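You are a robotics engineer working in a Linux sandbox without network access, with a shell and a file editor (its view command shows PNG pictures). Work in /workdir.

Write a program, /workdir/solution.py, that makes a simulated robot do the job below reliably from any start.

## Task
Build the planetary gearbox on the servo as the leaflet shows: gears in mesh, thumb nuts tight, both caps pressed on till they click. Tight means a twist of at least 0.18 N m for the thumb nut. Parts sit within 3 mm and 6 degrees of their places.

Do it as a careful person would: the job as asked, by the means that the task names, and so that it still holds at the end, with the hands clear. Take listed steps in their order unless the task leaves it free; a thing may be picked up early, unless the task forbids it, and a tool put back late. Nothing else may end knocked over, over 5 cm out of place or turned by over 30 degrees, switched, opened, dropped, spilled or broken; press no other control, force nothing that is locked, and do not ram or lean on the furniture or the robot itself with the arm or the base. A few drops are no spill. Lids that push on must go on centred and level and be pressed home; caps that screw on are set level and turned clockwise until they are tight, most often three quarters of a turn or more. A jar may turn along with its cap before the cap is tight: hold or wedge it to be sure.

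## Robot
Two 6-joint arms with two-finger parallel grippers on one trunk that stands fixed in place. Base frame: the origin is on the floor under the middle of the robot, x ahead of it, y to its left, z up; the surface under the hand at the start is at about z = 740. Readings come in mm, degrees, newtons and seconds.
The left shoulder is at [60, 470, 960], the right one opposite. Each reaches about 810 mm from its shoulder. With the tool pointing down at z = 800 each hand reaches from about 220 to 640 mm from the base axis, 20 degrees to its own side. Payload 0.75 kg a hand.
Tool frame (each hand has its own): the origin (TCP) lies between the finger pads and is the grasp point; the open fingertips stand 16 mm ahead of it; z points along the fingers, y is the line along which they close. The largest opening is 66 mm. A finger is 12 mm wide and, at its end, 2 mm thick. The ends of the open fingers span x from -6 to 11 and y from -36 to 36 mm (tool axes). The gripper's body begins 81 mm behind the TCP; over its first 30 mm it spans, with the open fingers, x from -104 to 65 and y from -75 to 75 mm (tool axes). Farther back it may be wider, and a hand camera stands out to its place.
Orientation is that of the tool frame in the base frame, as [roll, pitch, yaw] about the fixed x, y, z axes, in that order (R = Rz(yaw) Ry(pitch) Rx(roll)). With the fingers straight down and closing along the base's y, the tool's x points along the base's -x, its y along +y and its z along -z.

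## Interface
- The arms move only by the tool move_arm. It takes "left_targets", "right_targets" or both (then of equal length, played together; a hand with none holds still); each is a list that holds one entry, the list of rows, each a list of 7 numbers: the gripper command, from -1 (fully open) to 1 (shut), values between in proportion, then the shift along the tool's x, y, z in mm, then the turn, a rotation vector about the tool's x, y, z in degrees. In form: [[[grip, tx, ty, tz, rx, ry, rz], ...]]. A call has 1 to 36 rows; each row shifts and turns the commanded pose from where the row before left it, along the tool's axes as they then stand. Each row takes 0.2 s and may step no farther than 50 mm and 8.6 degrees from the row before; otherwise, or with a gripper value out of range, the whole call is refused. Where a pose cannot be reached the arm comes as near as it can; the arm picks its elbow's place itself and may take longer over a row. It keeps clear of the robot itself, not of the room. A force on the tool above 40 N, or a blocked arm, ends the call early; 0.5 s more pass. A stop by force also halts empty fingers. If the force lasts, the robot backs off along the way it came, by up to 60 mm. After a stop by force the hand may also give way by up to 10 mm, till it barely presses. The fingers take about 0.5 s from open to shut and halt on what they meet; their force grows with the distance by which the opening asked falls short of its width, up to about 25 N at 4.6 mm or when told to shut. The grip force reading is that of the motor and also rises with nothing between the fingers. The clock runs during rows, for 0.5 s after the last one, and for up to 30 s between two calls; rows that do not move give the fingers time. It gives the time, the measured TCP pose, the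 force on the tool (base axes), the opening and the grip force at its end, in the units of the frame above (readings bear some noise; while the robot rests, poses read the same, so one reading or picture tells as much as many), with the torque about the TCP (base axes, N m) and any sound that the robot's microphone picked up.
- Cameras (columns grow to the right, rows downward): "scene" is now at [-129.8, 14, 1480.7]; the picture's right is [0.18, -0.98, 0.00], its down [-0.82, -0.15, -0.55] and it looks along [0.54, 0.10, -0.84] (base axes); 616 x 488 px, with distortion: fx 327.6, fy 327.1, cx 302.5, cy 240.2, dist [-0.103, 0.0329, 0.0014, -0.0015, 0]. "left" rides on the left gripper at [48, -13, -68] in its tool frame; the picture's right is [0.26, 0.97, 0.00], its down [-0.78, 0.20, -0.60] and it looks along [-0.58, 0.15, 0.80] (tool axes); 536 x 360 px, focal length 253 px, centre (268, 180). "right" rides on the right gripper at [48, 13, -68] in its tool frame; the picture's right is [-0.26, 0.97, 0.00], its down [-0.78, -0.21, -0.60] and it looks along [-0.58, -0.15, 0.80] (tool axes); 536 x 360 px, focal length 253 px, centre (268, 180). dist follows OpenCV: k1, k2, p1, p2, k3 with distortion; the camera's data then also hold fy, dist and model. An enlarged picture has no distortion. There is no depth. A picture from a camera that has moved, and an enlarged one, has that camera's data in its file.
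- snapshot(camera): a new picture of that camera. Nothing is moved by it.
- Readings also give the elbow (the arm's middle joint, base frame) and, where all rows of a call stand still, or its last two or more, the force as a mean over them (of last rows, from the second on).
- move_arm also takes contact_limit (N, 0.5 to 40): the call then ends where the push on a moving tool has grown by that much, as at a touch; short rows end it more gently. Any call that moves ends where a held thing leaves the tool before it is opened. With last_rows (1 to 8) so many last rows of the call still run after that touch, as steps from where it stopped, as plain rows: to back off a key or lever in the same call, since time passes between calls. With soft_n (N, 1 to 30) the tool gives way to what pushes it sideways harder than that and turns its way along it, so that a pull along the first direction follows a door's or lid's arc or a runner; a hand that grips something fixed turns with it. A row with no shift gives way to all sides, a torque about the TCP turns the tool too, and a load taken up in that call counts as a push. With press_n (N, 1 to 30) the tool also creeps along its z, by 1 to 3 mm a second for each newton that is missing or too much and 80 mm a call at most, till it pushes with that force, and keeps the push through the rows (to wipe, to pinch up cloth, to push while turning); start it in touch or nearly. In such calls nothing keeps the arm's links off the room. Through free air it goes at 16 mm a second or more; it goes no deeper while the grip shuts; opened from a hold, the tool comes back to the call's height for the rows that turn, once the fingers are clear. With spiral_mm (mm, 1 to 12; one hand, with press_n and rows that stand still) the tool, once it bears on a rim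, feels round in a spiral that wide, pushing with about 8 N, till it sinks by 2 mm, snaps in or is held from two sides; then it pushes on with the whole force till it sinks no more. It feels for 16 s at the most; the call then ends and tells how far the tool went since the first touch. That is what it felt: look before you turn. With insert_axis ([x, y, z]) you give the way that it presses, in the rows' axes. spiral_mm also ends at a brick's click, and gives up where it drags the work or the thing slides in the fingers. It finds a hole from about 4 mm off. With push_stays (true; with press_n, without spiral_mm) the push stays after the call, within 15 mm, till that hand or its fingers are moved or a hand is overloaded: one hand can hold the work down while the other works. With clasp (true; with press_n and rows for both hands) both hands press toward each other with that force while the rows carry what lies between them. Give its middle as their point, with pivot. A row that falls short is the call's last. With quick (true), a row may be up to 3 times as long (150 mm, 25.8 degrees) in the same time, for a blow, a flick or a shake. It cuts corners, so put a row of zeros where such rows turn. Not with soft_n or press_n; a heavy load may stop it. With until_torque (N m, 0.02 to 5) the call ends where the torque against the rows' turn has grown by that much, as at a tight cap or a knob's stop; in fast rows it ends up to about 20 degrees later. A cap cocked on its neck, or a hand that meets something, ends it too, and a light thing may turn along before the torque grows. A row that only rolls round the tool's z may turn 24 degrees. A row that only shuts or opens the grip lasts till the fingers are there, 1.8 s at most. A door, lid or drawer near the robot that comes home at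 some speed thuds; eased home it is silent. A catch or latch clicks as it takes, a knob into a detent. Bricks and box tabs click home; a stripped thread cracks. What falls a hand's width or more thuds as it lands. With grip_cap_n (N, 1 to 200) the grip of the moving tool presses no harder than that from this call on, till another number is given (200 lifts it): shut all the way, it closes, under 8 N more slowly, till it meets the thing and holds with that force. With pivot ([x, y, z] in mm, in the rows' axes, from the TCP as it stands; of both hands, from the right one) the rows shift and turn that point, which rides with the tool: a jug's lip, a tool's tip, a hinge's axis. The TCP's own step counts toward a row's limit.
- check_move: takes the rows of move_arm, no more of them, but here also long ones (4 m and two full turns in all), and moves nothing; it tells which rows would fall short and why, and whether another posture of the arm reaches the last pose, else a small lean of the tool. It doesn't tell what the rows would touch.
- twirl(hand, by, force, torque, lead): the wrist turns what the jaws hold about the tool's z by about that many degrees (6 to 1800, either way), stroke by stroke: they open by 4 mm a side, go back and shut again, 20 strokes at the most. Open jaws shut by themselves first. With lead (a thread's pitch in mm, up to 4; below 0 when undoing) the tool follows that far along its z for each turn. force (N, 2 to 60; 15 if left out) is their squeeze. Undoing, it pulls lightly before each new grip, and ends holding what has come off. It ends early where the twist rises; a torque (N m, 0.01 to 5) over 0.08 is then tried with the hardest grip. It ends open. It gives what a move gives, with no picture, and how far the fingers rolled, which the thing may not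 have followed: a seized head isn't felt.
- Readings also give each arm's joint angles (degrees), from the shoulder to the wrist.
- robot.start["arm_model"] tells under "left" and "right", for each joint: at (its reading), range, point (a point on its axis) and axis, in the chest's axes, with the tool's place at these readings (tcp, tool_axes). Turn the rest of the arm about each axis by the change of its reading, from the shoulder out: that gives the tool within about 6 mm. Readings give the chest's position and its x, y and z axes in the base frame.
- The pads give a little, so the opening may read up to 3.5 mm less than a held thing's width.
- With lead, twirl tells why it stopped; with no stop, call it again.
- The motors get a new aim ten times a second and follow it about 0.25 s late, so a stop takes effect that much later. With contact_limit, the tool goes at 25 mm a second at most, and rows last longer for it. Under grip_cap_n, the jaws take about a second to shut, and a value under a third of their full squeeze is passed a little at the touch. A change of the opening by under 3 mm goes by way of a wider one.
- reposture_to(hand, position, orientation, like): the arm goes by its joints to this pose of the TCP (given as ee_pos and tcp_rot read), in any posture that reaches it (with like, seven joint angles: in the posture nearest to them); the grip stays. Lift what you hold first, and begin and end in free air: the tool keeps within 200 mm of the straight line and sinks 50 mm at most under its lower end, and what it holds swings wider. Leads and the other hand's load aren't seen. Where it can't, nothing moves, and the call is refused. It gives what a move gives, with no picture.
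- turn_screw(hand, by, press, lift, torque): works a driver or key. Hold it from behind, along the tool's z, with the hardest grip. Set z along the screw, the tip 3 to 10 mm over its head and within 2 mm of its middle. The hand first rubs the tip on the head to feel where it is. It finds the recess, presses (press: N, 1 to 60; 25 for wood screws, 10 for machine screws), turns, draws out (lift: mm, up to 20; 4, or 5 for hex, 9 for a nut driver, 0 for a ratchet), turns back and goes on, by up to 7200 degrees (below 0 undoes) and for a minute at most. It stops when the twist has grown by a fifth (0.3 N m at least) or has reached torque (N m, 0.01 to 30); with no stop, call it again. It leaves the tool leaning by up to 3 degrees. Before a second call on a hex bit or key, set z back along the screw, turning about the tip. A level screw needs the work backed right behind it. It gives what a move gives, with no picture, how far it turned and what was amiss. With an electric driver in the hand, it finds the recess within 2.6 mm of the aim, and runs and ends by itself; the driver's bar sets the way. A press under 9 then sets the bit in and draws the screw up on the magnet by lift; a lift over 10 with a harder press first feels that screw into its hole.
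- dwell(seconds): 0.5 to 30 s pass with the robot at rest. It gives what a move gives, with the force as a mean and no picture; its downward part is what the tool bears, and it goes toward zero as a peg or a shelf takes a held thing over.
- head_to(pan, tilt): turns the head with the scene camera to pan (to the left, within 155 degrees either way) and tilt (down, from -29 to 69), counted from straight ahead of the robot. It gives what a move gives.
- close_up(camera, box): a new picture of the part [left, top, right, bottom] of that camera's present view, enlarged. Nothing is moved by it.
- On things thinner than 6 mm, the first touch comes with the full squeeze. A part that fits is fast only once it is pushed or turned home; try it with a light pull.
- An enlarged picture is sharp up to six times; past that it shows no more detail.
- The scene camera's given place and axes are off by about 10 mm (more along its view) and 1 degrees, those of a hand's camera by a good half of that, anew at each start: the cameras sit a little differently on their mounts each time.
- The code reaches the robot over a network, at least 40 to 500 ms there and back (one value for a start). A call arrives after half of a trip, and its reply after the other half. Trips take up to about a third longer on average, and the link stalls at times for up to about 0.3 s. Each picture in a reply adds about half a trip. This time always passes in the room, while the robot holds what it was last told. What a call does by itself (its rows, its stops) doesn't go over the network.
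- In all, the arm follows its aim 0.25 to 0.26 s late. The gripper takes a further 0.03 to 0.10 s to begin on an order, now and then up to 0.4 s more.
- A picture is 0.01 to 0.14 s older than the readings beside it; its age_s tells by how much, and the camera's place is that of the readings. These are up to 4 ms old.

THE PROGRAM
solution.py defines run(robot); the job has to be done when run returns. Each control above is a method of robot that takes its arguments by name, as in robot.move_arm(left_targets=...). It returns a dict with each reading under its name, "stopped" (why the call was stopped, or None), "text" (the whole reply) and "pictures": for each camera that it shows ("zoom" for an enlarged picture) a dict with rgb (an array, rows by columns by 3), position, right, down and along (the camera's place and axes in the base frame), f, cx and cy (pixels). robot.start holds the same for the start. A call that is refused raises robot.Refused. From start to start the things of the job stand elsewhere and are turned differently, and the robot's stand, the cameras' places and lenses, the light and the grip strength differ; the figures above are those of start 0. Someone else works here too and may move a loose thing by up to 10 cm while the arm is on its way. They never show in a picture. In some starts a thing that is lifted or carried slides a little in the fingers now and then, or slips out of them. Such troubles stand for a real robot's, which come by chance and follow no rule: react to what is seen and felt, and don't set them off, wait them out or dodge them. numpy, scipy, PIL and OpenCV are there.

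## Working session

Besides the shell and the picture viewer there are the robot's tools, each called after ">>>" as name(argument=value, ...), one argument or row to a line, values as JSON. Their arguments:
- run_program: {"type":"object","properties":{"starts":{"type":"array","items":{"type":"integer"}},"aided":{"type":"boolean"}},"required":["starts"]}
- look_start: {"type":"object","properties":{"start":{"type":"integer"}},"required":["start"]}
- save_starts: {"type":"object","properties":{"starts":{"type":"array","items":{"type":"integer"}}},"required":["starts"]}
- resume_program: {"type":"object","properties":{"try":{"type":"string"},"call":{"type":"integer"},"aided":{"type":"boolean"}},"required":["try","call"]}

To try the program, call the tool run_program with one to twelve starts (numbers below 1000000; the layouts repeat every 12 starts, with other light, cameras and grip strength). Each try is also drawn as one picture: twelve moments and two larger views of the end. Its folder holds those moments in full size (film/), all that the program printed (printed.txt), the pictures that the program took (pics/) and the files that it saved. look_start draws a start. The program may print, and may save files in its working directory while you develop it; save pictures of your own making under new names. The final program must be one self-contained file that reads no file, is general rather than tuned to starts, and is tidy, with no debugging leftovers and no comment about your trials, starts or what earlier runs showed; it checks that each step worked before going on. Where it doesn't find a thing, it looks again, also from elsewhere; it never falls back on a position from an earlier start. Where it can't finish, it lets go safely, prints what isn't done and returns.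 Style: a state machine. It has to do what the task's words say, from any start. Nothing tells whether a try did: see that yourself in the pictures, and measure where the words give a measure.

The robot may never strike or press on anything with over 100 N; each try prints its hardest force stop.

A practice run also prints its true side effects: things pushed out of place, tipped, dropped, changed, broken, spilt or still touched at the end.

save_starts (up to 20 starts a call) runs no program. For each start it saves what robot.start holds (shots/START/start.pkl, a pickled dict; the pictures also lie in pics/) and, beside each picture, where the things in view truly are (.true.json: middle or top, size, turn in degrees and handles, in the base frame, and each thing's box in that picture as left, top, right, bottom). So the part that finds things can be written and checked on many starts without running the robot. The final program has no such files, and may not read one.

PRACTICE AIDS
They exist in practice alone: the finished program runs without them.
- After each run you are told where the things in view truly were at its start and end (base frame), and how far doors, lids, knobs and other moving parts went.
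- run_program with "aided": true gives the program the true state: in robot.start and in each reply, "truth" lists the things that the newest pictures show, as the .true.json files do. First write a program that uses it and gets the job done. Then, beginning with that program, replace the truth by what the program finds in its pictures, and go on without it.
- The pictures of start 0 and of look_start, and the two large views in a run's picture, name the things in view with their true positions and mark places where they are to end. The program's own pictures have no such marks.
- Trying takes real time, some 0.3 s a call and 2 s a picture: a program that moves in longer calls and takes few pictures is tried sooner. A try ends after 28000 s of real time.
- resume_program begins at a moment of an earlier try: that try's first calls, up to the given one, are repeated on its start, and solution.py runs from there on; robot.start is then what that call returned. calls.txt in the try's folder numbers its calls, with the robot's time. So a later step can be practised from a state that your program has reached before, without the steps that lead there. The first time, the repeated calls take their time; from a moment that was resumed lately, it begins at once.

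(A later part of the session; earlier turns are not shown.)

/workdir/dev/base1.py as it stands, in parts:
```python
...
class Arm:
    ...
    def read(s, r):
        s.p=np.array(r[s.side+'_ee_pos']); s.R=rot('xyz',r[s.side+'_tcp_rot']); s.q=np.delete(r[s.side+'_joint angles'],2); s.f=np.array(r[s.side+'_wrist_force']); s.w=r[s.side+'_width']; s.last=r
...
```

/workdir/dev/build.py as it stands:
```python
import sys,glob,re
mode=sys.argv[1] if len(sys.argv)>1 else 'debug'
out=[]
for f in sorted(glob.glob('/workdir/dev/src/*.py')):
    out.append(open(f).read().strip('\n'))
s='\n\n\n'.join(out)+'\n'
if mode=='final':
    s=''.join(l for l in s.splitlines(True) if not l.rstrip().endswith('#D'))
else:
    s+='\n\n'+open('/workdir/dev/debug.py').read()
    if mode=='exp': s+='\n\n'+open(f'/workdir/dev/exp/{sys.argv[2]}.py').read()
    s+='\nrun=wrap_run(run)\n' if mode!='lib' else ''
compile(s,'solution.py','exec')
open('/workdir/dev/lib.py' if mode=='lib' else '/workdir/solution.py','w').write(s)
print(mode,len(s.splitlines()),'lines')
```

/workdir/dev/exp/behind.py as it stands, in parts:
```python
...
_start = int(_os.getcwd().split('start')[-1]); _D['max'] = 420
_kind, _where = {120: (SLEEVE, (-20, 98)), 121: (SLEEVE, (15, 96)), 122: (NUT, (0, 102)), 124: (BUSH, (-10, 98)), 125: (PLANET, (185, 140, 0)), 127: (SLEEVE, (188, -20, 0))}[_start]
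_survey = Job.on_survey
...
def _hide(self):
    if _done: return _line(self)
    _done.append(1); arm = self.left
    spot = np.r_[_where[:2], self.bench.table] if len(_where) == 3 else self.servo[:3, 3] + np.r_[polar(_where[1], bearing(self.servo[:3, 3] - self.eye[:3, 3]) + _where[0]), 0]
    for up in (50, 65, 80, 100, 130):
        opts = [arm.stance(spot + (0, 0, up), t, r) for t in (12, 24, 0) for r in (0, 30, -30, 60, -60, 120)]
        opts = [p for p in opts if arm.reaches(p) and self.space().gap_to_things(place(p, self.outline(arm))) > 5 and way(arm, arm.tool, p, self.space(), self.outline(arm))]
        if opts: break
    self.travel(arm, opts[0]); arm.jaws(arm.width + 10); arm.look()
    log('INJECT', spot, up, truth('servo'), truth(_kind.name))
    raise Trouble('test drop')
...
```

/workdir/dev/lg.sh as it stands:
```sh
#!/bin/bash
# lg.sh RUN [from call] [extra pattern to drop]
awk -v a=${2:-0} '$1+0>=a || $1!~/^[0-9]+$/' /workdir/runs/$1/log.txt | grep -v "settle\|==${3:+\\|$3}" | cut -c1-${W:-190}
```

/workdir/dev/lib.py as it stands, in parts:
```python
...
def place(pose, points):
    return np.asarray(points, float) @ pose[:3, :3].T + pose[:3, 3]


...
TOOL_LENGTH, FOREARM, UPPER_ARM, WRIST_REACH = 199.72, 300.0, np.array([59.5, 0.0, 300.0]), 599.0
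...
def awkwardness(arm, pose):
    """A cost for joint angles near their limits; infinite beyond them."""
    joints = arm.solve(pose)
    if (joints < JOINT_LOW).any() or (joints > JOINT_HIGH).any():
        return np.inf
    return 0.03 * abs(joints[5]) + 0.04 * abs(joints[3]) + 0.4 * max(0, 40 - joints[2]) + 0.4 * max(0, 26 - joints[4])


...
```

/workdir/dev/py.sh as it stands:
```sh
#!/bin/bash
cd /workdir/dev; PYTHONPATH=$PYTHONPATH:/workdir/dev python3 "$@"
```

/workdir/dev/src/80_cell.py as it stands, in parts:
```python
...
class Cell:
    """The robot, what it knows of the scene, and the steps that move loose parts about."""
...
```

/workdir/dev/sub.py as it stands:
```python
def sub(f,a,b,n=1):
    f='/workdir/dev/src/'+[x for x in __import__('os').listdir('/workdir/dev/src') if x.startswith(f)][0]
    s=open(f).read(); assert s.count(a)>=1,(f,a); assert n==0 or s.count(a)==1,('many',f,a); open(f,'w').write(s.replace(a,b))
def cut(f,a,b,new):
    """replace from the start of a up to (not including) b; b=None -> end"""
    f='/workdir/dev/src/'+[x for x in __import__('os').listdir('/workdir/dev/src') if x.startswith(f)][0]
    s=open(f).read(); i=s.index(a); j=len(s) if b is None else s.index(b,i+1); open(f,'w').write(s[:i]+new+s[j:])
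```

>>> run_program(
  starts=[120,121,122,124,125,127],
  aided=true,
)

```text
start 120: the program ran to its end; ended at 344 s after 194 calls; force stops 0; side effects: none; picture: runs/030_start120/film.png
truly, at the start (base frame, mm): gearbox servo middle [540.0, 120.0, 794.0], turned -90.0 degrees; ring gear middle [594.0, 287.0, 758.0], turned -74.0 degrees; flanged bush middle [575.0, 384.0, 760.0], turned 61.0 degrees; planet gear middle [661.0, 434.0, 760.0], turned 39.0 degrees; flanged bush middle [401.0, 37.0, 760.0], turned 143.0 degrees; planet gear middle [503.0, 389.0, 760.0], turned -86.0 degrees; flanged bush middle [419.0, 191.0, 760.0], turned 179.0 degrees; planet gear middle [301.0, 177.0, 751.0], turned 35.0 degrees; sun gear middle [331.0, 268.0, 755.0], turned 149.0 degrees; spacer sleeve middle [334.0, -185.0, 755.0], turned -152.0 degrees; spacer sleeve middle [324.0, 46.0, 755.0], turned 76.0 degrees; spacer sleeve middle [405.0, -172.0, 764.0], turned -119.0 degrees; gearbox cover middle [609.0, -134.0, 760.0], turned -93.0 degrees; magnet cap middle [355.0, 209.0, 747.0], turned -4.0 degrees; thumb nut middle [481.0, 308.0, 756.0], turned 139.0 degrees; thumb nut middle [348.0, -45.0, 747.0], turned 89.0 degrees
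truly, at the end (base frame, mm): gearbox servo middle [458.0, 142.0, 794.0], turned -97.0 degrees; ring gear middle [594.0, 288.0, 758.0], turned -74.0 degrees; flanged bush middle [575.0, 385.0, 760.0], turned 61.0 degrees; planet gear middle [661.0, 435.0, 760.0], turned 39.0 degrees; flanged bush middle [402.0, 38.0, 760.0], turned 143.0 degrees; planet gear middle [503.0, 390.0, 760.0], turned -86.0 degrees; flanged bush middle [315.0, 101.0, 751.0], turned 119.0 degrees; planet gear middle [301.0, 177.0, 751.0], turned 35.0 degrees; sun gear middle [331.0, 268.0, 755.0], turned 149.0 degrees; spacer sleeve middle [334.0, -185.0, 755.0], turned -152.0 degrees; spacer sleeve middle [498.0, 192.0, 808.0], turned 7.0 degrees; spacer sleeve middle [383.0, -174.0, 748.0], turned -91.0 degrees; gearbox cover middle [610.0, -133.0, 760.0], turned -93.0 degrees; magnet cap middle [355.0, 209.0, 747.0], turned -4.0 degrees; thumb nut middle [481.0, 309.0, 756.0], turned 139.0 degrees; thumb nut middle [348.0, -45.0, 747.0], turned 89.0 degrees
spacer sleeve on: -0.9 mm from its seat

start 121: the program ran to its end; ended at 290 s after 148 calls; force stops 0; side effects: none; picture: runs/030_start121/film.png
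truly, at the start (base frame, mm): gearbox servo middle [550.0, 120.0, 794.0], turned -88.0 degrees; ring gear middle [613.0, 290.0, 758.0], turned -88.0 degrees; flanged bush middle [650.0, 62.0, 760.0], turned -20.0 degrees; planet gear middle [661.0, 121.0, 760.0], turned 75.0 degrees; flanged bush middle [521.0, 391.0, 760.0], turned -155.0 degrees; planet gear middle [524.0, 301.0, 760.0], turned 173.0 degrees; flanged bush middle [414.0, 167.0, 760.0], turned 44.0 degrees; planet gear middle [279.0, 234.0, 751.0], turned 69.0 degrees; sun gear middle [337.0, 65.0, 755.0], turned 112.0 degrees; spacer sleeve middle [499.0, -121.0, 764.0], turned -79.0 degrees; spacer sleeve middle [542.0, -188.0, 764.0], turned -125.0 degrees; spacer sleeve middle [268.0, 33.0, 755.0], turned -91.0 degrees; gearbox cover middle [610.0, -66.0, 760.0], turned -88.0 degrees; magnet cap middle [351.0, 438.0, 747.0], turned 27.0 degrees; thumb nut middle [415.0, 0.0, 756.0], turned -25.0 degrees; thumb nut middle [368.0, 244.0, 747.0], turned 134.0 degrees
truly, at the end (base frame, mm): gearbox servo middle [462.0, 288.0, 794.0], turned -91.0 degrees; ring gear middle [613.0, 290.0, 758.0], turned -88.0 degrees; flanged bush middle [650.0, 62.0, 760.0], turned -20.0 degrees; planet gear middle [661.0, 121.0, 760.0], turned 75.0 degrees; flanged bush middle [521.0, 392.0, 760.0], turned -155.0 degrees; planet gear middle [583.0, 401.0, 760.0], turned -172.0 degrees; flanged bush middle [414.0, 168.0, 760.0], turned 44.0 degrees; planet gear middle [279.0, 234.0, 751.0], turned 69.0 degrees; sun gear middle [337.0, 65.0, 755.0], turned 112.0 degrees; spacer sleeve middle [499.0, -120.0, 764.0], turned -79.0 degrees; spacer sleeve middle [542.0, -187.0, 764.0], turned -125.0 degrees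; spacer sleeve middle [496.0, 343.0, 808.0], turned -21.0 degrees; gearbox cover middle [610.0, -65.0, 760.0], turned -88.0 degrees; magnet cap middle [351.0, 438.0, 747.0], turned 27.0 degrees; thumb nut middle [416.0, 1.0, 756.0], turned -25.0 degrees; thumb nut middle [368.0, 244.0, 747.0], turned 134.0 degrees
spacer sleeve on: -1.1 mm from its seat

start 122: the program ran to its end; ended at 376 s after 217 calls; force stops 0; side effects: none; picture: runs/030_start122/film.png
truly, at the start (base frame, mm): gearbox servo middle [540.0, 120.0, 794.0], turned -90.0 degrees; ring gear middle [591.0, 311.0, 758.0], turned 89.0 degrees; flanged bush middle [484.0, 446.0, 751.0], turned -133.0 degrees; planet gear middle [585.0, 443.0, 757.0], turned -170.0 degrees; flanged bush middle [414.0, 353.0, 760.0], turned -137.0 degrees; planet gear middle [326.0, 362.0, 751.0], turned -137.0 degrees; flanged bush middle [271.0, 353.0, 751.0], turned -27.0 degrees; planet gear middle [483.0, 357.0, 760.0], turned 161.0 degrees; sun gear middle [386.0, 188.0, 760.0], turned 74.0 degrees; spacer sleeve middle [474.0, -208.0, 755.0], turned 129.0 degrees; spacer sleeve middle [639.0, 88.0, 764.0], turned 75.0 degrees; spacer sleeve middle [320.0, -5.0, 755.0], turned 150.0 degrees; gearbox cover middle [595.0, -67.0, 760.0], turned -90.0 degrees; magnet cap middle [657.0, 215.0, 756.0], turned -179.0 degrees; thumb nut middle [298.0, 115.0, 747.0], turned -138.0 degrees; thumb nut middle [388.0, -243.0, 747.0], turned -36.0 degrees
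truly, at the end (base frame, mm): gearbox servo middle [458.0, 204.0, 794.0], turned -86.0 degrees; ring gear middle [591.0, 312.0, 758.0], turned 89.0 degrees; flanged bush middle [484.0, 446.0, 751.0], turned -133.0 degrees; planet gear middle [585.0, 445.0, 757.0], turned -169.0 degrees; flanged bush middle [414.0, 354.0, 760.0], turned -137.0 degrees; planet gear middle [326.0, 362.0, 751.0], turned -137.0 degrees; flanged bush middle [271.0, 353.0, 751.0], turned -27.0 degrees; planet gear middle [483.0, 358.0, 760.0], turned 161.0 degrees; sun gear middle [340.0, 221.0, 755.0], turned 103.0 degrees; spacer sleeve middle [474.0, -208.0, 755.0], turned 129.0 degrees; spacer sleeve middle [639.0, 89.0, 764.0], turned 75.0 degrees; spacer sleeve middle [320.0, -5.0, 755.0], turned 150.0 degrees; gearbox cover middle [595.0, -66.0, 760.0], turned -90.0 degrees; magnet cap middle [657.0, 216.0, 756.0], turned -179.0 degrees; thumb nut middle [486.0, 261.0, 834.0], turned -160.0 degrees; thumb nut middle [388.0, -243.0, 747.0], turned -36.0 degrees
thumb nut on: it bore 0.27 N m

start 124: the program ran to its end; ended at 400 s after 203 calls; force stops 0; side effects: none; picture: runs/030_start124/film.png
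truly, at the start (base frame, mm): gearbox servo middle [540.0, 120.0, 794.0], turned -90.0 degrees; ring gear middle [536.0, 368.0, 758.0], turned 152.0 degrees; flanged bush middle [320.0, 189.0, 751.0], turned -115.0 degrees; planet gear middle [412.0, 285.0, 760.0], turned -147.0 degrees; flanged bush middle [387.0, 60.0, 751.0], turned -160.0 degrees; planet gear middle [657.0, 116.0, 760.0], turned 73.0 degrees; flanged bush middle [347.0, 104.0, 751.0], turned 168.0 degrees; planet gear middle [730.0, 418.0, 751.0], turned 175.0 degrees; sun gear middle [272.0, 184.0, 755.0], turned 165.0 degrees; spacer sleeve middle [381.0, 228.0, 747.0], turned 97.0 degrees; spacer sleeve middle [307.0, -98.0, 755.0], turned 137.0 degrees; spacer sleeve middle [350.0, -173.0, 755.0], turned -140.0 degrees; gearbox cover middle [609.0, -51.0, 760.0], turned 92.0 degrees; magnet cap middle [421.0, 414.0, 756.0], turned 96.0 degrees; thumb nut middle [546.0, -172.0, 756.0], turned 94.0 degrees; thumb nut middle [298.0, 130.0, 747.0], turned 26.0 degrees
truly, at the end (base frame, mm): gearbox servo middle [464.0, 166.0, 794.0], turned -93.0 degrees; ring gear middle [537.0, 371.0, 758.0], turned 153.0 degrees; flanged bush middle [494.0, 165.0, 808.0], turned 48.0 degrees; planet gear middle [427.0, 328.0, 760.0], turned -147.0 degrees; flanged bush middle [387.0, 60.0, 751.0], turned -160.0 degrees; planet gear middle [659.0, 120.0, 760.0], turned 73.0 degrees; flanged bush middle [347.0, 104.0, 751.0], turned 168.0 degrees; planet gear middle [730.0, 418.0, 751.0], turned 175.0 degrees; sun gear middle [272.0, 184.0, 755.0], turned 165.0 degrees; spacer sleeve middle [286.0, 249.0, 755.0], turned 88.0 degrees; spacer sleeve middle [307.0, -98.0, 755.0], turned 137.0 degrees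; spacer sleeve middle [350.0, -173.0, 755.0], turned -140.0 degrees; gearbox cover middle [612.0, -48.0, 760.0], turned 93.0 degrees; magnet cap middle [421.0, 416.0, 756.0], turned 96.0 degrees; thumb nut middle [550.0, -169.0, 756.0], turned 95.0 degrees; thumb nut middle [298.0, 130.0, 747.0], turned 26.0 degrees
flanged bush on: -0.4 mm from its seat

start 125: the program ran to its end; ended at 210 s after 118 calls; force stops 0; side effects: none; picture: runs/030_start125/film.png
truly, at the start (base frame, mm): gearbox servo middle [540.0, 120.0, 794.0], turned -90.0 degrees; ring gear middle [607.0, 300.0, 758.0], turned -170.0 degrees; flanged bush middle [639.0, 51.0, 760.0], turned -177.0 degrees; planet gear middle [481.0, 366.0, 760.0], turned 78.0 degrees; flanged bush middle [343.0, 29.0, 751.0], turned 141.0 degrees; planet gear middle [570.0, 397.0, 760.0], turned -90.0 degrees; flanged bush middle [318.0, 300.0, 751.0], turned 136.0 degrees; planet gear middle [461.0, 432.0, 760.0], turned 34.0 degrees; sun gear middle [668.0, 198.0, 764.0], turned 169.0 degrees; spacer sleeve middle [304.0, 58.0, 755.0], turned -135.0 degrees; spacer sleeve middle [308.0, 124.0, 755.0], turned 83.0 degrees; spacer sleeve middle [497.0, -48.0, 764.0], turned -120.0 degrees; gearbox cover middle [595.0, -67.0, 760.0], turned -90.0 degrees; magnet cap middle [332.0, 414.0, 747.0], turned -102.0 degrees; thumb nut middle [428.0, -34.0, 756.0], turned 173.0 degrees; thumb nut middle [346.0, 178.0, 747.0], turned -66.0 degrees
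truly, at the end (base frame, mm): gearbox servo middle [461.0, 194.0, 794.0], turned -91.0 degrees; ring gear middle [607.0, 301.0, 758.0], turned -170.0 degrees; flanged bush middle [639.0, 52.0, 760.0], turned -177.0 degrees; planet gear middle [481.0, 366.0, 760.0], turned 78.0 degrees; flanged bush middle [343.0, 29.0, 751.0], turned 141.0 degrees; planet gear middle [570.0, 398.0, 760.0], turned -90.0 degrees; flanged bush middle [318.0, 300.0, 751.0], turned 136.0 degrees; planet gear middle [448.0, 220.0, 807.0], turned 72.0 degrees; sun gear middle [668.0, 199.0, 764.0], turned 169.0 degrees; spacer sleeve middle [304.0, 58.0, 755.0], turned -135.0 degrees; spacer sleeve middle [308.0, 124.0, 755.0], turned 83.0 degrees; spacer sleeve middle [498.0, -47.0, 764.0], turned -120.0 degrees; gearbox cover middle [596.0, -66.0, 760.0], turned -90.0 degrees; magnet cap middle [332.0, 414.0, 747.0], turned -102.0 degrees; thumb nut middle [428.0, -34.0, 756.0], turned 173.0 degrees; thumb nut middle [346.0, 178.0, 747.0], turned -66.0 degrees
planet gear on: -1.6 mm from its seat

start 127: the program ran to its end; ended at 269 s after 155 calls; force stops 0; side effects: none; picture: runs/030_start127/film.png
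truly, at the start (base frame, mm): gearbox servo middle [483.0, 138.0, 794.0], turned 90.0 degrees; ring gear middle [558.0, 296.0, 758.0], turned 173.0 degrees; flanged bush middle [584.0, 151.0, 760.0], turned -176.0 degrees; planet gear middle [618.0, 414.0, 760.0], turned -46.0 degrees; flanged bush middle [676.0, 196.0, 760.0], turned 96.0 degrees; planet gear middle [682.0, 445.0, 756.0], turned 90.0 degrees; flanged bush middle [674.0, 61.0, 760.0], turned -57.0 degrees; planet gear middle [343.0, 207.0, 751.0], turned 16.0 degrees; sun gear middle [357.0, 281.0, 755.0], turned 53.0 degrees; spacer sleeve middle [476.0, 308.0, 764.0], turned -174.0 degrees; spacer sleeve middle [444.0, -94.0, 764.0], turned -33.0 degrees; spacer sleeve middle [376.0, 1.0, 755.0], turned -12.0 degrees; gearbox cover middle [610.0, -73.0, 760.0], turned -90.0 degrees; magnet cap middle [296.0, 294.0, 747.0], turned -132.0 degrees; thumb nut middle [581.0, -207.0, 752.0], turned -174.0 degrees; thumb nut middle [323.0, -148.0, 747.0], turned 1.0 degrees
truly, at the end (base frame, mm): gearbox servo middle [483.0, 278.0, 794.0], turned 82.0 degrees; ring gear middle [345.0, 395.0, 749.0], turned 170.0 degrees; flanged bush middle [585.0, 152.0, 760.0], turned -176.0 degrees; planet gear middle [618.0, 416.0, 760.0], turned -46.0 degrees; flanged bush middle [677.0, 198.0, 760.0], turned 96.0 degrees; planet gear middle [682.0, 445.0, 756.0], turned 91.0 degrees; flanged bush middle [674.0, 63.0, 760.0], turned -57.0 degrees; planet gear middle [343.0, 207.0, 751.0], turned 16.0 degrees; sun gear middle [357.0, 281.0, 755.0], turned 53.0 degrees; spacer sleeve middle [459.0, 338.0, 808.0], turned -141.0 degrees; spacer sleeve middle [448.0, -90.0, 764.0], turned -32.0 degrees; spacer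 sleeve middle [376.0, 1.0, 755.0], turned -12.0 degrees; gearbox cover middle [611.0, -71.0, 760.0], turned -90.0 degrees; magnet cap middle [296.0, 294.0, 747.0], turned -132.0 degrees; thumb nut middle [581.0, -207.0, 752.0], turned -174.0 degrees; thumb nut middle [323.0, -148.0, 747.0], turned 1.0 degrees
spacer sleeve on: -1.2 mm from its seat
```

```bash
cd /workdir/dev; for s in 120 121 122 124 125 127; do echo "== $s"; grep -E "INJECT|TROUBLE|sweep|rethink|hindr|== shift" /workdir/runs/030_start$s/log.txt | sed 's/  */ /g; s/array//g; s/np.float64//g' | cut -c1-215; done
```

```text
== 120
 64 110.0 == shift
 105 187.3 INJECT [560.09 184.89 746.37] 50 [('gearbox s', [464.0, 184.0, 794.0], 0, -90.0)] [('spacer sl', [334.0, -185.0, 755.0], 0, -152.0), ('spacer sl', [560.0, 181.0, 764.0], 0, 134.0), ('spacer sl', [383.0, -
 105 187.3 TROUBLE test drop
 134 234.5 == shift
== 121
 65 117.8 == shift
 109 210.8 TROUBLE the left arm was stopped on its way
== 122
 53 87.2 rethink the sun gear lies otherwise than it seemed
 56 91.8 rethink the sun gear lies otherwise than it seemed
 74 121.0 == shift
 116 200.0 INJECT [554.14 219.14 747.27] 50 [('gearbox s', [458.0, 197.0, 794.0], 0, -89.0)] [('thumb nut', [554.0, 230.0, 756.0], 0, -92.0), ('thumb nut', [388.0, -243.0, 747.0], 0, -36.0)]
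 116 200.0 TROUBLE test drop
== 124
 69 128.4 rethink the spacer sleeve lies otherwise than it seemed
 85 160.3 == shift
 126 244.3 INJECT [563.9 219.76 748.6 ] 50 [('gearbox s', [460.0, 210.0, 794.0], 0, -90.0)] [('flanged b', [554.0, 226.0, 760.0], 0, -95.0), ('flanged b', [387.0, 60.0, 751.0], 0, -160.0), ('flanged b', [347.0, 104.
 126 244.3 TROUBLE test drop
 149 284.6 hindrances flanged bush [428.59 259.65 759.62] [] True
 149 284.6 == shift
== 125
 50 73.1 == shift
 89 161.6 TROUBLE the left arm was stopped on its way
== 127
 81 136.2 == shift
 123 217.0 TROUBLE the left arm was stopped on its way
```

```bash
cd /workdir/dev; for s in 121 125 127; do grep -B1 "was stopped on its way" /workdir/runs/030_start$s/log.txt | head -1 | cut -c1-420; done; W=170 ./lg.sh 030_start120 105 "board\|track" | sed 's/\[(.*//' | sed -n '3,12p'; W=170 ./lg.sh 030_start124 126 "board\|track" | sed 's/\[(.*//' | sed -n '3,16p'
```

```text
 109  210.8   >> move_arm heard: thud | stopped in row 9 (left hand): the held thing left the tool; the commanded pose is now the measured one
  89  161.6   >> move_arm left hand out of reach, approached as far as the arm can: row 29 (row 29: the arm would meet the robot's body; short by 14.0 mm and 5.0 degrees)
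 123  217.0   >> move_arm left hand out of reach, approached as far as the arm can: row 22 (row 22: the arm would meet the robot's body; short by 10.0 mm and 0.0 degrees)
 120  200.0 survey cover[ 609. -126.  756.] 0.95; encoder[288. -35. 745.] 0.91; ring ge[592. 295. 755.] 0.90; magnet [353. 214. 744.] 0.95; flanged[362. 144. 748.] 0.83; 
 120  200.0 grasp left flanged bush [362.13 143.75 748.18] -2.20 12 4.07 land
 123  214.8 inspect flanged bush 0.79 moved [ 0.32 -0.17  1.24] lean 0.29 z -7.95 ('flanged b', [363.0, 138.0, 751.0], 0, 164.0)
 126  220.3 gripped 10.80 27.00 [ 0.28 -1.01 -0.45  0.33 -0.    0.16]
 127  222.6 landing 2.83 [314.   108.   737.37] [ 54.34  30.09 108.94   1.94  27.64   9.61]
 130  227.2 load 0.70 0.53 shift [ 0.01  0.15 -0.73  0.01 -0.33  0.14] pose [-0.2  -0.01 -0.98  4.66  0.16 26.37]
 132  231.0 put down [-1.95 -1.01 -1.18  0.11 -0.34  0.05] [-2.3  3.4  8.5]
 137  239.0 servo 0.76 0.66 shift [-0.05 -0.57  0.72 -0.09  0.1  -0.61]
 143  252.7 brace [ 421.05 -153.32  758.37] [ 421.98 -152.84  765.24] [-7.4 -6.  19.4]
 148  263.8 drag [ -3.63 -41.27   0.  ] [ -3.98 -45.26   0.  ] [  6.92 -24.24   0.  ] [-4.7 11.4  0.8]
 141  257.8 survey cover[615. -53. 759.] 0.94; encoder[330. -10. 747.] 0.89; ring ge[545. 367. 757.] 0.89; magnet [430. 414. 755.] 0.89; spacer [294. 248. 754.] 0.83; spa
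 144  274.1 servo 0.80 0.83 shift [ 0.65  0.32  0.99 -0.01  0.02  0.04]
 145  274.1 hunt 0.44 42.38 [545.01 228.92 800.91] 28.74 
 148  284.6 servo 0.77 0.85 shift [-0.34 -0.31  1.04  0.04 -0.06  0.05]
 149  284.6 hunt 0.13 4.10 [432.62 278.93 808.74] 31.30 
 149  284.6 hindrances flanged bush [428.59 259.65 759.62] [] True
 152  296.6 servo 0.76 0.70 shift [ 0.46 -0.09  1.32 -0.08 -0.02 -0.07]
 158  311.2 brace [ 445.42 -160.55  760.6 ] [ 445.3  -159.69  766.47] [-9.5 -5.3 14.5]
 162  321.6 drag [ -0.45 -46.9    0.  ] [ -0.49 -50.9    0.  ] [  6.3  -32.42  -0.  ] [-3.8  9.2 -1.7]
 163  323.7 drag [ -0.45 -46.9    0.  ] [ -6.41 -63.59   0.  ] [  3.11 -44.98   0.  ] [-3.2  9.2 -1.5]
 163  323.7 shifted [ -0.45 -46.9    0.  ] [  3.11 -44.98   0.  ] [-3.2  9.2 -1.5] 
 168  331.0 servo 0.77 0.70 shift [-0.13  2.03 -0.4   0.08 -0.   -2.47]
 180  341.6 survey cover[617. -52. 759.] 0.93; ring ge[546. 368. 757.] 0.89; encoder[330. -10. 747.] 0.89; magnet [431. 414. 755.] 0.90; spacer [294. 248. 754.] 0.83; spa
 180  341.6 grasp left flanged bush [562.58 223.24 759.49] -146.14 0 3.63 line_up
```

```bash
cd /workdir/runs; grep -h "out of reach" 02[3-9]_*/log.txt | sed 's/.*(row [0-9]*: //; s/; short.*//' | sort | uniq -c; grep -l "robot's body" 0*/log.txt | tr '\n' ' '; grep -A9 "^89 move_arm" 030_start125/replies.txt | grep "left_ee\|left_tcp\|left_joint\|left_elb";  grep -A9 "^123 move_arm" 030_start127/replies.txt | grep "left_ee\|left_tcp\|left_joint\|left_elb"
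```

```text
011_start0/log.txt 030_start125/log.txt 030_start127/log.txt left_ee_pos: [195.0, 149.5, 837.1]
left_tcp_rot: [-178.1, 12.5, 117.7]
left_joint angles: [66.6, 7.4, 0.0, 129.2, 1.9, 30.8, 2.6]
left_elbow: [97.1, 379.3, 1251.3]
left_ee_pos: [185.0, -15.9, 853.0]
left_tcp_rot: [178.6, 10.8, 100.5]
left_joint angles: [75.9, 29.5, 0.0, 88.8, -0.9, 50.8, -3.1]
left_elbow: [109.3, 274.5, 1192.3]
```

```bash
cd /workdir/dev; cat > /tmp/e.py <<'EOF'
from sub import *
sub('70','''    """A cost for joint angles near their limits; infinite beyond them."""''','''    """A cost for joint angles near their limits, infinite beyond them, and for a wrist near the robot's trunk."""''')
sub('70','''    return 0.03 * abs(joints[5]) + 0.04 * abs(joints[3]) + 0.4 * max(0, 40 - joints[2]) + 0.4 * max(0, 26 - joints[4])
''','''    x, y, _ = place(pose, (0, 0, -TOOL_LENGTH))
    return (0.03 * abs(joints[5]) + 0.04 * abs(joints[3]) + 0.4 * max(0, 40 - joints[2]) + 0.4 * max(0, 26 - joints[4])
            + 0.5 * max(0, min(220 - x, 270 - abs(y))))
''')
EOF
./py.sh /tmp/e.py
python3 - <<'EOF'
s=open('exp/behind.py').read()
s=s.replace("for t in (12, 24, 0)","for t in ((12, 24, 0) if len(_where) == 2 else (-40,))").replace("(185, 140, 0)","(180, 150, 0)").replace("(188, -20, 0)","(192, 230, 0)")
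s=s.replace("opts = [p for p in opts if","opts = sorted(opts, key=lambda p: awkwardness(arm, p)) if len(_where) == 3 else opts\n        opts = [p for p in opts if")
s+='''
_sv = Cell.survey; _blind = []
def _blind_survey(self):
    _sv(self)
    if _done and not _blind: self.parts = [p for p in self.parts if p.kind is not _kind]
Cell.survey = _blind_survey
_sw = Cell.sweep
def _sweep(self, kind, offset):
    r = _sw(self, kind, offset); _blind.extend([1] * r); return r
Cell.sweep = _sweep
Cell.hunt = lambda self, kind: None
'''
s=s.replace("for up in (50,","for up in (70,").replace("65, 80","80")
open('exp/behind.py','w').write(s)
EOF
python3 build.py exp behind
```

```text
exp 2381 lines
```

>>> run_program(
  starts=[120,121,122,124,125,127],
  aided=true,
)

```text
start 120: the program ran to its end; ended at 365 s after 203 calls; force stops 0; side effects: none; picture: runs/031_start120/film.png
truly, at the start (base frame, mm): gearbox servo middle [540.0, 120.0, 794.0], turned -90.0 degrees; ring gear middle [594.0, 287.0, 758.0], turned -74.0 degrees; flanged bush middle [575.0, 384.0, 760.0], turned 61.0 degrees; planet gear middle [661.0, 434.0, 760.0], turned 39.0 degrees; flanged bush middle [401.0, 37.0, 760.0], turned 143.0 degrees; planet gear middle [503.0, 389.0, 760.0], turned -86.0 degrees; flanged bush middle [419.0, 191.0, 760.0], turned 179.0 degrees; planet gear middle [301.0, 177.0, 751.0], turned 35.0 degrees; sun gear middle [331.0, 268.0, 755.0], turned 149.0 degrees; spacer sleeve middle [334.0, -185.0, 755.0], turned -152.0 degrees; spacer sleeve middle [324.0, 46.0, 755.0], turned 76.0 degrees; spacer sleeve middle [405.0, -172.0, 764.0], turned -119.0 degrees; gearbox cover middle [609.0, -134.0, 760.0], turned -93.0 degrees;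 magnet cap middle [355.0, 209.0, 747.0], turned -4.0 degrees; thumb nut middle [481.0, 308.0, 756.0], turned 139.0 degrees; thumb nut middle [348.0, -45.0, 747.0], turned 89.0 degrees
truly, at the end (base frame, mm): gearbox servo middle [463.0, 147.0, 794.0], turned -97.0 degrees; ring gear middle [594.0, 288.0, 758.0], turned -74.0 degrees; flanged bush middle [575.0, 385.0, 760.0], turned 61.0 degrees; planet gear middle [661.0, 435.0, 760.0], turned 39.0 degrees; flanged bush middle [402.0, 38.0, 760.0], turned 143.0 degrees; planet gear middle [503.0, 390.0, 760.0], turned -86.0 degrees; flanged bush middle [316.0, 101.0, 751.0], turned 120.0 degrees; planet gear middle [301.0, 177.0, 751.0], turned 35.0 degrees; sun gear middle [331.0, 268.0, 755.0], turned 149.0 degrees; spacer sleeve middle [334.0, -185.0, 755.0], turned -152.0 degrees; spacer sleeve middle [502.0, 198.0, 808.0], turned -7.0 degrees; spacer sleeve middle [378.0, -175.0, 748.0], turned -90.0 degrees; gearbox cover middle [610.0, -133.0, 760.0], turned -93.0 degrees; magnet cap middle [355.0, 209.0, 747.0], turned -4.0 degrees; thumb nut middle [481.0, 309.0, 756.0], turned 139.0 degrees; thumb nut middle [348.0, -45.0, 747.0], turned 89.0 degrees
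spacer sleeve on: -1.0 mm from its seat

start 121: the program ran to its end; ended at 339 s after 172 calls; force stops 0; side effects: none; picture: runs/031_start121/film.png
truly, at the start (base frame, mm): gearbox servo middle [550.0, 120.0, 794.0], turned -88.0 degrees; ring gear middle [613.0, 290.0, 758.0], turned -88.0 degrees; flanged bush middle [650.0, 62.0, 760.0], turned -20.0 degrees; planet gear middle [661.0, 121.0, 760.0], turned 75.0 degrees; flanged bush middle [521.0, 391.0, 760.0], turned -155.0 degrees; planet gear middle [524.0, 301.0, 760.0], turned 173.0 degrees; flanged bush middle [414.0, 167.0, 760.0], turned 44.0 degrees; planet gear middle [279.0, 234.0, 751.0], turned 69.0 degrees; sun gear middle [337.0, 65.0, 755.0], turned 112.0 degrees; spacer sleeve middle [499.0, -121.0, 764.0], turned -79.0 degrees; spacer sleeve middle [542.0, -188.0, 764.0], turned -125.0 degrees; spacer sleeve middle [268.0, 33.0, 755.0], turned -91.0 degrees; gearbox cover middle [610.0, -66.0, 760.0], turned -88.0 degrees; magnet cap middle [351.0, 438.0, 747.0], turned 27.0 degrees; thumb nut middle [415.0, 0.0, 756.0], turned -25.0 degrees; thumb nut middle [368.0, 244.0, 747.0], turned 134.0 degrees
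truly, at the end (base frame, mm): gearbox servo middle [463.0, 286.0, 794.0], turned -92.0 degrees; ring gear middle [613.0, 290.0, 758.0], turned -88.0 degrees; flanged bush middle [650.0, 62.0, 760.0], turned -20.0 degrees; planet gear middle [661.0, 121.0, 760.0], turned 75.0 degrees; flanged bush middle [521.0, 392.0, 760.0], turned -155.0 degrees; planet gear middle [586.0, 402.0, 760.0], turned -171.0 degrees; flanged bush middle [414.0, 167.0, 760.0], turned 44.0 degrees; planet gear middle [279.0, 234.0, 751.0], turned 69.0 degrees; sun gear middle [337.0, 65.0, 755.0], turned 112.0 degrees; spacer sleeve middle [500.0, -120.0, 764.0], turned -79.0 degrees; spacer sleeve middle [543.0, -187.0, 764.0], turned -125.0 degrees; spacer sleeve middle [497.0, 341.0, 808.0], turned -21.0 degrees; gearbox cover middle [610.0, -65.0, 760.0], turned -88.0 degrees; magnet cap middle [351.0, 438.0, 747.0], turned 27.0 degrees; thumb nut middle [416.0, 1.0, 756.0], turned -25.0 degrees; thumb nut middle [368.0, 244.0, 747.0], turned 134.0 degrees
spacer sleeve on: -1.1 mm from its seat

start 122: the program ran to its end; ended at 774 s after 420 calls; force stops 0; side effects: none; picture: runs/031_start122/film.png
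truly, at the start (base frame, mm): gearbox servo middle [540.0, 120.0, 794.0], turned -90.0 degrees; ring gear middle [591.0, 311.0, 758.0], turned 89.0 degrees; flanged bush middle [484.0, 446.0, 751.0], turned -133.0 degrees; planet gear middle [585.0, 443.0, 757.0], turned -170.0 degrees; flanged bush middle [414.0, 353.0, 760.0], turned -137.0 degrees; planet gear middle [326.0, 362.0, 751.0], turned -137.0 degrees; flanged bush middle [271.0, 353.0, 751.0], turned -27.0 degrees; planet gear middle [483.0, 357.0, 760.0], turned 161.0 degrees; sun gear middle [386.0, 188.0, 760.0], turned 74.0 degrees; spacer sleeve middle [474.0, -208.0, 755.0], turned 129.0 degrees; spacer sleeve middle [639.0, 88.0, 764.0], turned 75.0 degrees; spacer sleeve middle [320.0, -5.0, 755.0], turned 150.0 degrees; gearbox cover middle [595.0, -67.0, 760.0], turned -90.0 degrees; magnet cap middle [657.0, 215.0, 756.0], turned -179.0 degrees; thumb nut middle [298.0, 115.0, 747.0], turned -138.0 degrees; thumb nut middle [388.0, -243.0, 747.0], turned -36.0 degrees
truly, at the end (base frame, mm): gearbox servo middle [472.0, 219.0, 794.0], turned -92.0 degrees; ring gear middle [585.0, 318.0, 758.0], turned 89.0 degrees; flanged bush middle [483.0, 450.0, 751.0], turned -135.0 degrees; planet gear middle [580.0, 455.0, 756.0], turned -169.0 degrees; flanged bush middle [408.0, 360.0, 760.0], turned -137.0 degrees; planet gear middle [326.0, 362.0, 751.0], turned -137.0 degrees; flanged bush middle [271.0, 353.0, 751.0], turned -27.0 degrees; planet gear middle [477.0, 364.0, 760.0], turned 161.0 degrees; sun gear middle [363.0, 189.0, 755.0], turned 86.0 degrees; spacer sleeve middle [474.0, -208.0, 755.0], turned 129.0 degrees; spacer sleeve middle [472.0, 99.0, 764.0], turned 134.0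 degrees; spacer sleeve middle [320.0, -5.0, 755.0], turned 150.0 degrees; gearbox cover middle [589.0, -60.0, 760.0], turned -90.0 degrees; magnet cap middle [651.0, 222.0, 756.0], turned -179.0 degrees; thumb nut middle [307.0, 173.0, 753.0], turned -1.0 degrees; thumb nut middle [388.0, -243.0, 747.0], turned -36.0 degrees
2372, in _blind_survey
    _sv(self)
    ~~~^^^^^^
  File "solution.py", line 1423, in survey
    self.track_servo()
    ~~~~~~~~~~~~~~~~^^
  File "solution.py", line 1399, in track_servo
    view = self.scene.look(self.eye, self.servo[:3, 3] + (0, 0, 45), 120)
  File "solution.py", line 313, in look
    return View(self.robot.close_up(camera=self.name, box=box)["pictures"]["zoom"], eye, self.grey)
                ~~~~~~~~~~~~~~~~~~~^^^^^^^^^^^^^^^^^^^^^^^^^^^
  File "solution.py", line 2301, in call
    if _D['n'] > _D.get('max', 1450) or _time.time() - _D['t0'] > 11000: raise _Guard()
                                                                         ^^^^^^^^^^^^^^
<run_path>._Guard

start 124: the program ran to its end; ended at 367 s after 188 calls; force stops 0; side effects: none; picture: runs/031_start124/film.png
truly, at the start (base frame, mm): gearbox servo middle [540.0, 120.0, 794.0], turned -90.0 degrees; ring gear middle [536.0, 368.0, 758.0], turned 152.0 degrees; flanged bush middle [320.0, 189.0, 751.0], turned -115.0 degrees; planet gear middle [412.0, 285.0, 760.0], turned -147.0 degrees; flanged bush middle [387.0, 60.0, 751.0], turned -160.0 degrees; planet gear middle [657.0, 116.0, 760.0], turned 73.0 degrees; flanged bush middle [347.0, 104.0, 751.0], turned 168.0 degrees; planet gear middle [730.0, 418.0, 751.0], turned 175.0 degrees; sun gear middle [272.0, 184.0, 755.0], turned 165.0 degrees; spacer sleeve middle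 [381.0, 228.0, 747.0], turned 97.0 degrees; spacer sleeve middle [307.0, -98.0, 755.0], turned 137.0 degrees; spacer sleeve middle [350.0, -173.0, 755.0], turned -140.0 degrees; gearbox cover middle [609.0, -51.0, 760.0], turned 92.0 degrees; magnet cap middle [421.0, 414.0, 756.0], turned 96.0 degrees; thumb nut middle [546.0, -172.0, 756.0], turned 94.0 degrees; thumb nut middle [298.0, 130.0, 747.0], turned 26.0 degrees
truly, at the end (base frame, mm): gearbox servo middle [459.0, 210.0, 794.0], turned -89.0 degrees; ring gear middle [536.0, 370.0, 758.0], turned 153.0 degrees; flanged bush middle [489.0, 210.0, 808.0], turned -13.0 degrees; planet gear middle [428.0, 326.0, 760.0], turned -147.0 degrees; flanged bush middle [387.0, 60.0, 751.0], turned -160.0 degrees; planet gear middle [657.0, 118.0, 760.0], turned 73.0 degrees; flanged bush middle [347.0, 104.0, 751.0], turned 168.0 degrees; planet gear middle [730.0, 418.0, 751.0], turned 175.0 degrees; sun gear middle [242.0, 261.0, 755.0], turned 173.0 degrees; spacer sleeve middle [284.0, 251.0, 755.0], turned 94.0 degrees; spacer sleeve middle [307.0, -98.0, 755.0], turned 137.0 degrees; spacer sleeve middle [350.0, -173.0, 755.0], turned -140.0 degrees; gearbox cover middle [610.0, -49.0, 760.0], turned 92.0 degrees; magnet cap middle [421.0, 416.0, 756.0], turned 96.0 degrees; thumb nut middle [547.0, -170.0, 756.0], turned 94.0 degrees; thumb nut middle [298.0, 130.0, 747.0], turned 26.0 degrees
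flanged bush on: -0.7 mm from its seat

start 125: the program ran to its end; ended at 202 s after 118 calls; force stops 0; side effects: none; picture: runs/031_start125/film.png
truly, at the start (base frame, mm): gearbox servo middle [540.0, 120.0, 794.0], turned -90.0 degrees; ring gear middle [607.0, 300.0, 758.0], turned -170.0 degrees; flanged bush middle [639.0, 51.0, 760.0], turned -177.0 degrees; planet gear middle [481.0, 366.0, 760.0], turned 78.0 degrees; flanged bush middle [343.0, 29.0, 751.0], turned 141.0 degrees; planet gear middle [570.0, 397.0, 760.0], turned -90.0 degrees; flanged bush middle [318.0, 300.0, 751.0], turned 136.0 degrees; planet gear middle [461.0, 432.0, 760.0], turned 34.0 degrees; sun gear middle [668.0, 198.0, 764.0], turned 169.0 degrees; spacer sleeve middle [304.0, 58.0, 755.0], turned -135.0 degrees; spacer sleeve middle [308.0, 124.0, 755.0], turned 83.0 degrees; spacer sleeve middle [497.0, -48.0, 764.0], turned -120.0 degrees; gearbox cover middle [595.0, -67.0, 760.0], turned -90.0 degrees; magnet cap middle [332.0, 414.0, 747.0], turned -102.0 degrees; thumb nut middle [428.0, -34.0, 756.0], turned 173.0 degrees; thumb nut middle [346.0, 178.0, 747.0], turned -66.0 degrees
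truly, at the end (base frame, mm): gearbox servo middle [462.0, 192.0, 794.0], turned -92.0 degrees; ring gear middle [607.0, 301.0, 758.0], turned -169.0 degrees; flanged bush middle [639.0, 52.0, 760.0], turned -177.0 degrees; planet gear middle [481.0, 367.0, 760.0], turned 78.0 degrees; flanged bush middle [343.0, 29.0, 751.0], turned 141.0 degrees; planet gear middle [570.0, 398.0, 760.0], turned -90.0 degrees; flanged bush middle [318.0, 300.0, 751.0], turned 136.0 degrees; planet gear middle [492.0, 191.0, 807.0], turned -52.0 degrees; sun gear middle [668.0, 199.0, 764.0], turned 169.0 degrees; spacer sleeve middle [304.0, 58.0, 755.0], turned -135.0 degrees; spacer sleeve middle [308.0, 124.0, 755.0], turned 83.0 degrees; spacer sleeve middle [498.0, -47.0, 764.0], turned -120.0 degrees; gearbox cover middle [596.0, -66.0, 760.0], turned -90.0 degrees; magnet cap middle [332.0, 414.0, 747.0], turned -102.0 degrees; thumb nut middle [428.0, -33.0, 756.0], turned 173.0 degrees; thumb nut middle [346.0, 178.0, 747.0], turned -66.0 degrees
planet gear on: -1.0 mm from its seat

start 127: the program ran to its end; ended at 266 s after 156 calls; force stops 0; side effects: none; picture: runs/031_start127/film.png
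truly, at the start (base frame, mm): gearbox servo middle [483.0, 138.0, 794.0], turned 90.0 degrees; ring gear middle [558.0, 296.0, 758.0], turned 173.0 degrees; flanged bush middle [584.0, 151.0, 760.0], turned -176.0 degrees; planet gear middle [618.0, 414.0, 760.0], turned -46.0 degrees; flanged bush middle [676.0, 196.0, 760.0], turned 96.0 degrees; planet gear middle [682.0, 445.0, 756.0], turned 90.0 degrees; flanged bush middle [674.0, 61.0, 760.0], turned -57.0 degrees; planet gear middle [343.0, 207.0, 751.0], turned 16.0 degrees; sun gear middle [357.0, 281.0, 755.0], turned 53.0 degrees; spacer sleeve middle [476.0, 308.0, 764.0], turned -174.0 degrees; spacer sleeve middle [444.0, -94.0, 764.0], turned -33.0 degrees; spacer sleeve middle [376.0, 1.0, 755.0], turned -12.0 degrees; gearbox cover middle [610.0, -73.0, 760.0], turned -90.0 degrees; magnet cap middle [296.0, 294.0, 747.0], turned -132.0 degrees; thumb nut middle [581.0, -207.0, 752.0], turned -174.0 degrees; thumb nut middle [323.0, -148.0, 747.0], turned 1.0 degrees
truly, at the end (base frame, mm): gearbox servo middle [481.0, 273.0, 794.0], turned 82.0 degrees; ring gear middle [344.0, 396.0, 749.0], turned 170.0 degrees; flanged bush middle [585.0, 152.0, 760.0], turned -176.0 degrees; planet gear middle [618.0, 416.0, 760.0], turned -46.0 degrees; flanged bush middle [677.0, 198.0, 760.0], turned 96.0 degrees; planet gear middle [682.0, 445.0, 756.0], turned 91.0 degrees; flanged bush middle [674.0, 63.0, 760.0], turned -57.0 degrees; planet gear middle [343.0, 207.0, 751.0], turned 16.0 degrees; sun gear middle [357.0, 281.0, 755.0], turned 53.0 degrees; spacer sleeve middle [457.0, 333.0, 808.0], turned -155.0 degrees; spacer sleeve middle [448.0, -97.0, 764.0], turned -31.0 degrees; spacer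 sleeve middle [376.0, 1.0, 755.0], turned -12.0 degrees; gearbox cover middle [611.0, -71.0, 760.0], turned -90.0 degrees; magnet cap middle [296.0, 294.0, 747.0], turned -132.0 degrees; thumb nut middle [581.0, -207.0, 751.0], turned -173.0 degrees; thumb nut middle [323.0, -148.0, 747.0], turned 1.0 degrees
spacer sleeve on: -1.1 mm from its seat
```

```bash
cd /workdir/dev; for s in 120 121 122 124 125 127; do echo "== $s"; grep -E "INJECT|TROUBLE|sweep|rethink|hindr|== shift|out of reach" /workdir/runs/031_start$s/log.txt | sed 's/  */ /g; s/array//g; s/np.float64//g; s/\.0,/,/g' | grep -v "\] \[\]$" | cut -c1-180 | head -n 24; done
```

```text
== 120
 64 110.1 == shift
 109 193.0 INJECT [558.65 183.67 746.06] 70 [('gearbox s', [464, 183, 794.0], 0, -92.0)] [('spacer sl', [334, -185, 755.0], 0, -152.0), ('spacer sl', [560, 181, 764.0], 0, 135.0), 
 109 193.0 TROUBLE test drop
 128 222.3 sweep [568.31 125.33 936.06] [(([558., 188., 761.]), (0.68)), (([ 589., -261., 746.]), (0.33))]
 143 256.1 == shift
== 121
 66 119.7 == shift
 114 225.4 INJECT [540.78 343.2 746.17] 70 [('gearbox s', [463, 286, 794.0], 0, -92.0)] [('spacer sl', [500, -120, 764.0], 0, -79.0), ('spacer sl', [543, -187, 764.0], 0, -125.0), 
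 114 225.4 TROUBLE test drop
 132 255.6 sweep [581.83 233.32 936.17] [(([540., 344., 760.]), (0.7))]
== 122
 50 72.3 == shift
 92 159.2 INJECT [553.24 219.61 747.64] 70 [('gearbox s', [457, 198, 794.0], 0, -91.0)] [('thumb nut', [586, 197, 756.0], 180, -173.0), ('thumb nut', [388, -243, 747.0], 0, -36.0)]
 92 159.2 TROUBLE test drop
 110 186.9 sweep [561.69 126.18 937.64] [(([584., 191., 755.]), (0.72)), (([319., 214., 752.]), (0.5))]
 128 233.1 TROUBLE the thumb nut is not where it was seen
 154 269.0 sweep [579.94 199.1 937.64] [(([669., 100., 753.]), (0.62)), (([669., 134., 752.]), (0.44)), (([ 712., -107., 752.]), (0.32)), (([301., 173., 746.]), (0.31))]
 154 269.0 hindrances thumb nut [668.74 100.43 753.05] [] False
 186 322.9 sweep [565.83 210.84 937.64] [(([659., 90., 757.]), (0.64)), (([660., 121., 753.]), (0.59)), (([304., 168., 752.]), (0.4)), (([306., 185., 752.]), (0.3))]
 190 342.7 TROUBLE the thumb nut is not where it was seen
 215 376.2 sweep [563.11 172.9 937.64] [(([308., 208., 752.]), (0.5)), (([304., 168., 752.]), (0.42))]
 218 385.4 sweep [526.25 292.35 937.64] [(([308., 208., 752.]), (0.5)), (([304., 168., 752.]), (0.42)), (([659., 157., 751.]), (0.56)), (([659., 114., 751.]), (0.51)), (([318., 153
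 221 401.1 rethink the thumb nut lies otherwise than it seemed
 221 401.1 hindrances thumb nut [652.83 153.95 755.38] [] False
 221 401.1 TROUBLE the thumb nut cannot be brought within reach
 248 437.8 sweep [549.1 137.54 937.64] [(([311., 221., 752.]), (0.49))]
 251 445.4 sweep [549.88 262.54 937.64] [(([311., 221., 752.]), (0.49)), (([659., 126., 753.]), (0.57)), (([307., 167., 752.]), (0.38)), (([659., 157., 753.]), (0.34)), (([659., 10
 251 445.4 hindrances thumb nut [658.99 126.28 753.31] ['spacer sleeve'] True
 251 445.4 == shift
 295 524.3 sweep [577.82 149.7 937.64] [(([334., 236., 752.]), (0.54))]
 298 531.4 sweep [578.05 274.7 937.64] [(([334., 236., 752.]), (0.54)), (([663., 135., 753.]), (0.54)), (([663., 157., 753.]), (0.35)), (([313., 169., 754.]), (0.31)), (([662., 101
 301 545.5 sweep [262.67 326.92 937.64] [(([334., 236., 752.]), (0.54)), (([663., 135., 753.]), (0.54)), (([663., 157., 753.]), (0.35)), (([313., 169., 754.]), (0.31)), (([662., 10
 304 549.5 sweep [248.76 114.67 937.64] [(([334., 236., 752.]), (0.54)), (([663., 135., 753.]), (0.54)), (([663., 157., 753.]), (0.35)), (([313., 169., 754.]), (0.31)), (([662., 10
 309 560.7 sweep [ 196.25 -133.43 937.64] [(([334., 236., 752.]), (0.54)), (([663., 135., 753.]), (0.54)), (([663., 157., 753.]), (0.35)), (([313., 169., 754.]), (0.31)), (([662., 
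 312 568.6 sweep [ 254.45 -218.34 937.64] [(([334., 236., 752.]), (0.54)), (([663., 135., 753.]), (0.54)), (([663., 157., 753.]), (0.35)), (([313., 169., 754.]), (0.31)), (([662., 
== 124
 68 127.6 rethink the spacer sleeve lies otherwise than it seemed
 84 158.9 == shift
 127 245.4 INJECT [563.14 221.51 748.67] 70 [('gearbox s', [458, 210, 794.0], 0, -89.0)] [('flanged b', [552, 226, 760.0], 0, -95.0), ('flanged b', [387, 60, 751.0], 0, -160.0), ('
 127 245.4 TROUBLE test drop
 146 277.8 sweep [575.04 146.34 938.67] [(([560., 223., 760.]), (0.77))]
== 125
 50 73.1 == shift
 90 161.7 >> move_arm left hand out of reach, approached as far as the arm can: row 30 (row 30: the arm would meet the robot's body; short by 13.0 mm and 5.0 degrees)
 90 161.7 TROUBLE the left arm was stopped on its way
== 127
 81 134.2 == shift
 124 212.4 >> move_arm left hand out of reach, approached as far as the arm can: row 13 (row 13: the arm would meet the robot's body; short by 10.0 mm and 0.0 degrees)
 124 212.4 TROUBLE the left arm was stopped on its way
```

```bash
cd /workdir/dev; W=170 ./lg.sh 031_start122 110 "board\|track" | sed 's/\[(([0-9].*//; s/\[(array.*//' | head -n 12; cd /workdir/runs/031_start122/dbg; python3 - <<'EOF'
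import cv2,glob,numpy as np
fs=[glob.glob(p+'*.jpg')[0] for p in ('0113','0128','0154','0186','0190','0221') if glob.glob(p+'*.jpg')]
ims=[cv2.imread(f) for f in fs]; ims+= [ims[0]*0]*(6-len(ims))
cv2.imwrite('/tmp/m.png',np.vstack([np.hstack(ims[:3]),np.hstack(ims[3:])])); print(fs)
EOF
```

```text
 110  186.9 sweep [561.69 126.18 937.64] 
 110  186.9 grasp left thumb nut [584.24 190.66 754.76] -103.06 34 29.44 land
 113  199.0 inspect thumb nut 0.53 moved [ 0.01 -2.81  0.58] lean 179.34 z 14.69 ('thumb nut', [586.0, 197.0, 756.0], 180, -173.0)
 116  204.8 gripped 24.20 32.50 [-0.01  0.35  0.02  0.07  0.25  0.14]
 117  207.1 landing 19.34 [302.   168.   738.64] [ 31.11  30.65 133.35 100.8   40.09  20.88]
 121  218.6 load 0.52 0.76 shift [-0.35  0.15  0.12  0.08  2.45 -0.39] pose [ 0.59 -0.01  0.81 -2.75  0.17  7.3 ]
 123  222.7 put down [-0.27 -1.81  0.09  0.05  0.36  0.06] [-1.4  2.   5.7]
 125  226.0 grasp left thumb nut [303.79 167.02 752.47] -271.56 -42 12.00 land
 128  233.1 inspect thumb nut 0.38 moved [2.46 2.83 1.47] lean 94.21 z 6.81 ('thumb nut', [307.0, 173.0, 753.0], 90, -1.0)
 128  233.1 TROUBLE the thumb nut is not where it was seen
 143  245.9 survey cover[591. -74. 758.] 0.94; ring ge[591. 305. 756.] 0.88; magnet [655. 208. 754.] 0.86; flanged[271. 349. 749.] 0.82; spacer [317. -10. 753.] 0.81; spa
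 151  245.9 survey cover[591. -74. 758.] 0.94; ring ge[591. 305. 756.] 0.88; magnet [655. 208. 754.] 0.86; flanged[271. 349. 749.] 0.81; spacer [317. -10. 753.] 0.80; spa
['0113_part.jpg', '0128_part.jpg', '0154_sweep.jpg', '0186_sweep.jpg', '0190_part.jpg', '0221_part.jpg']
```

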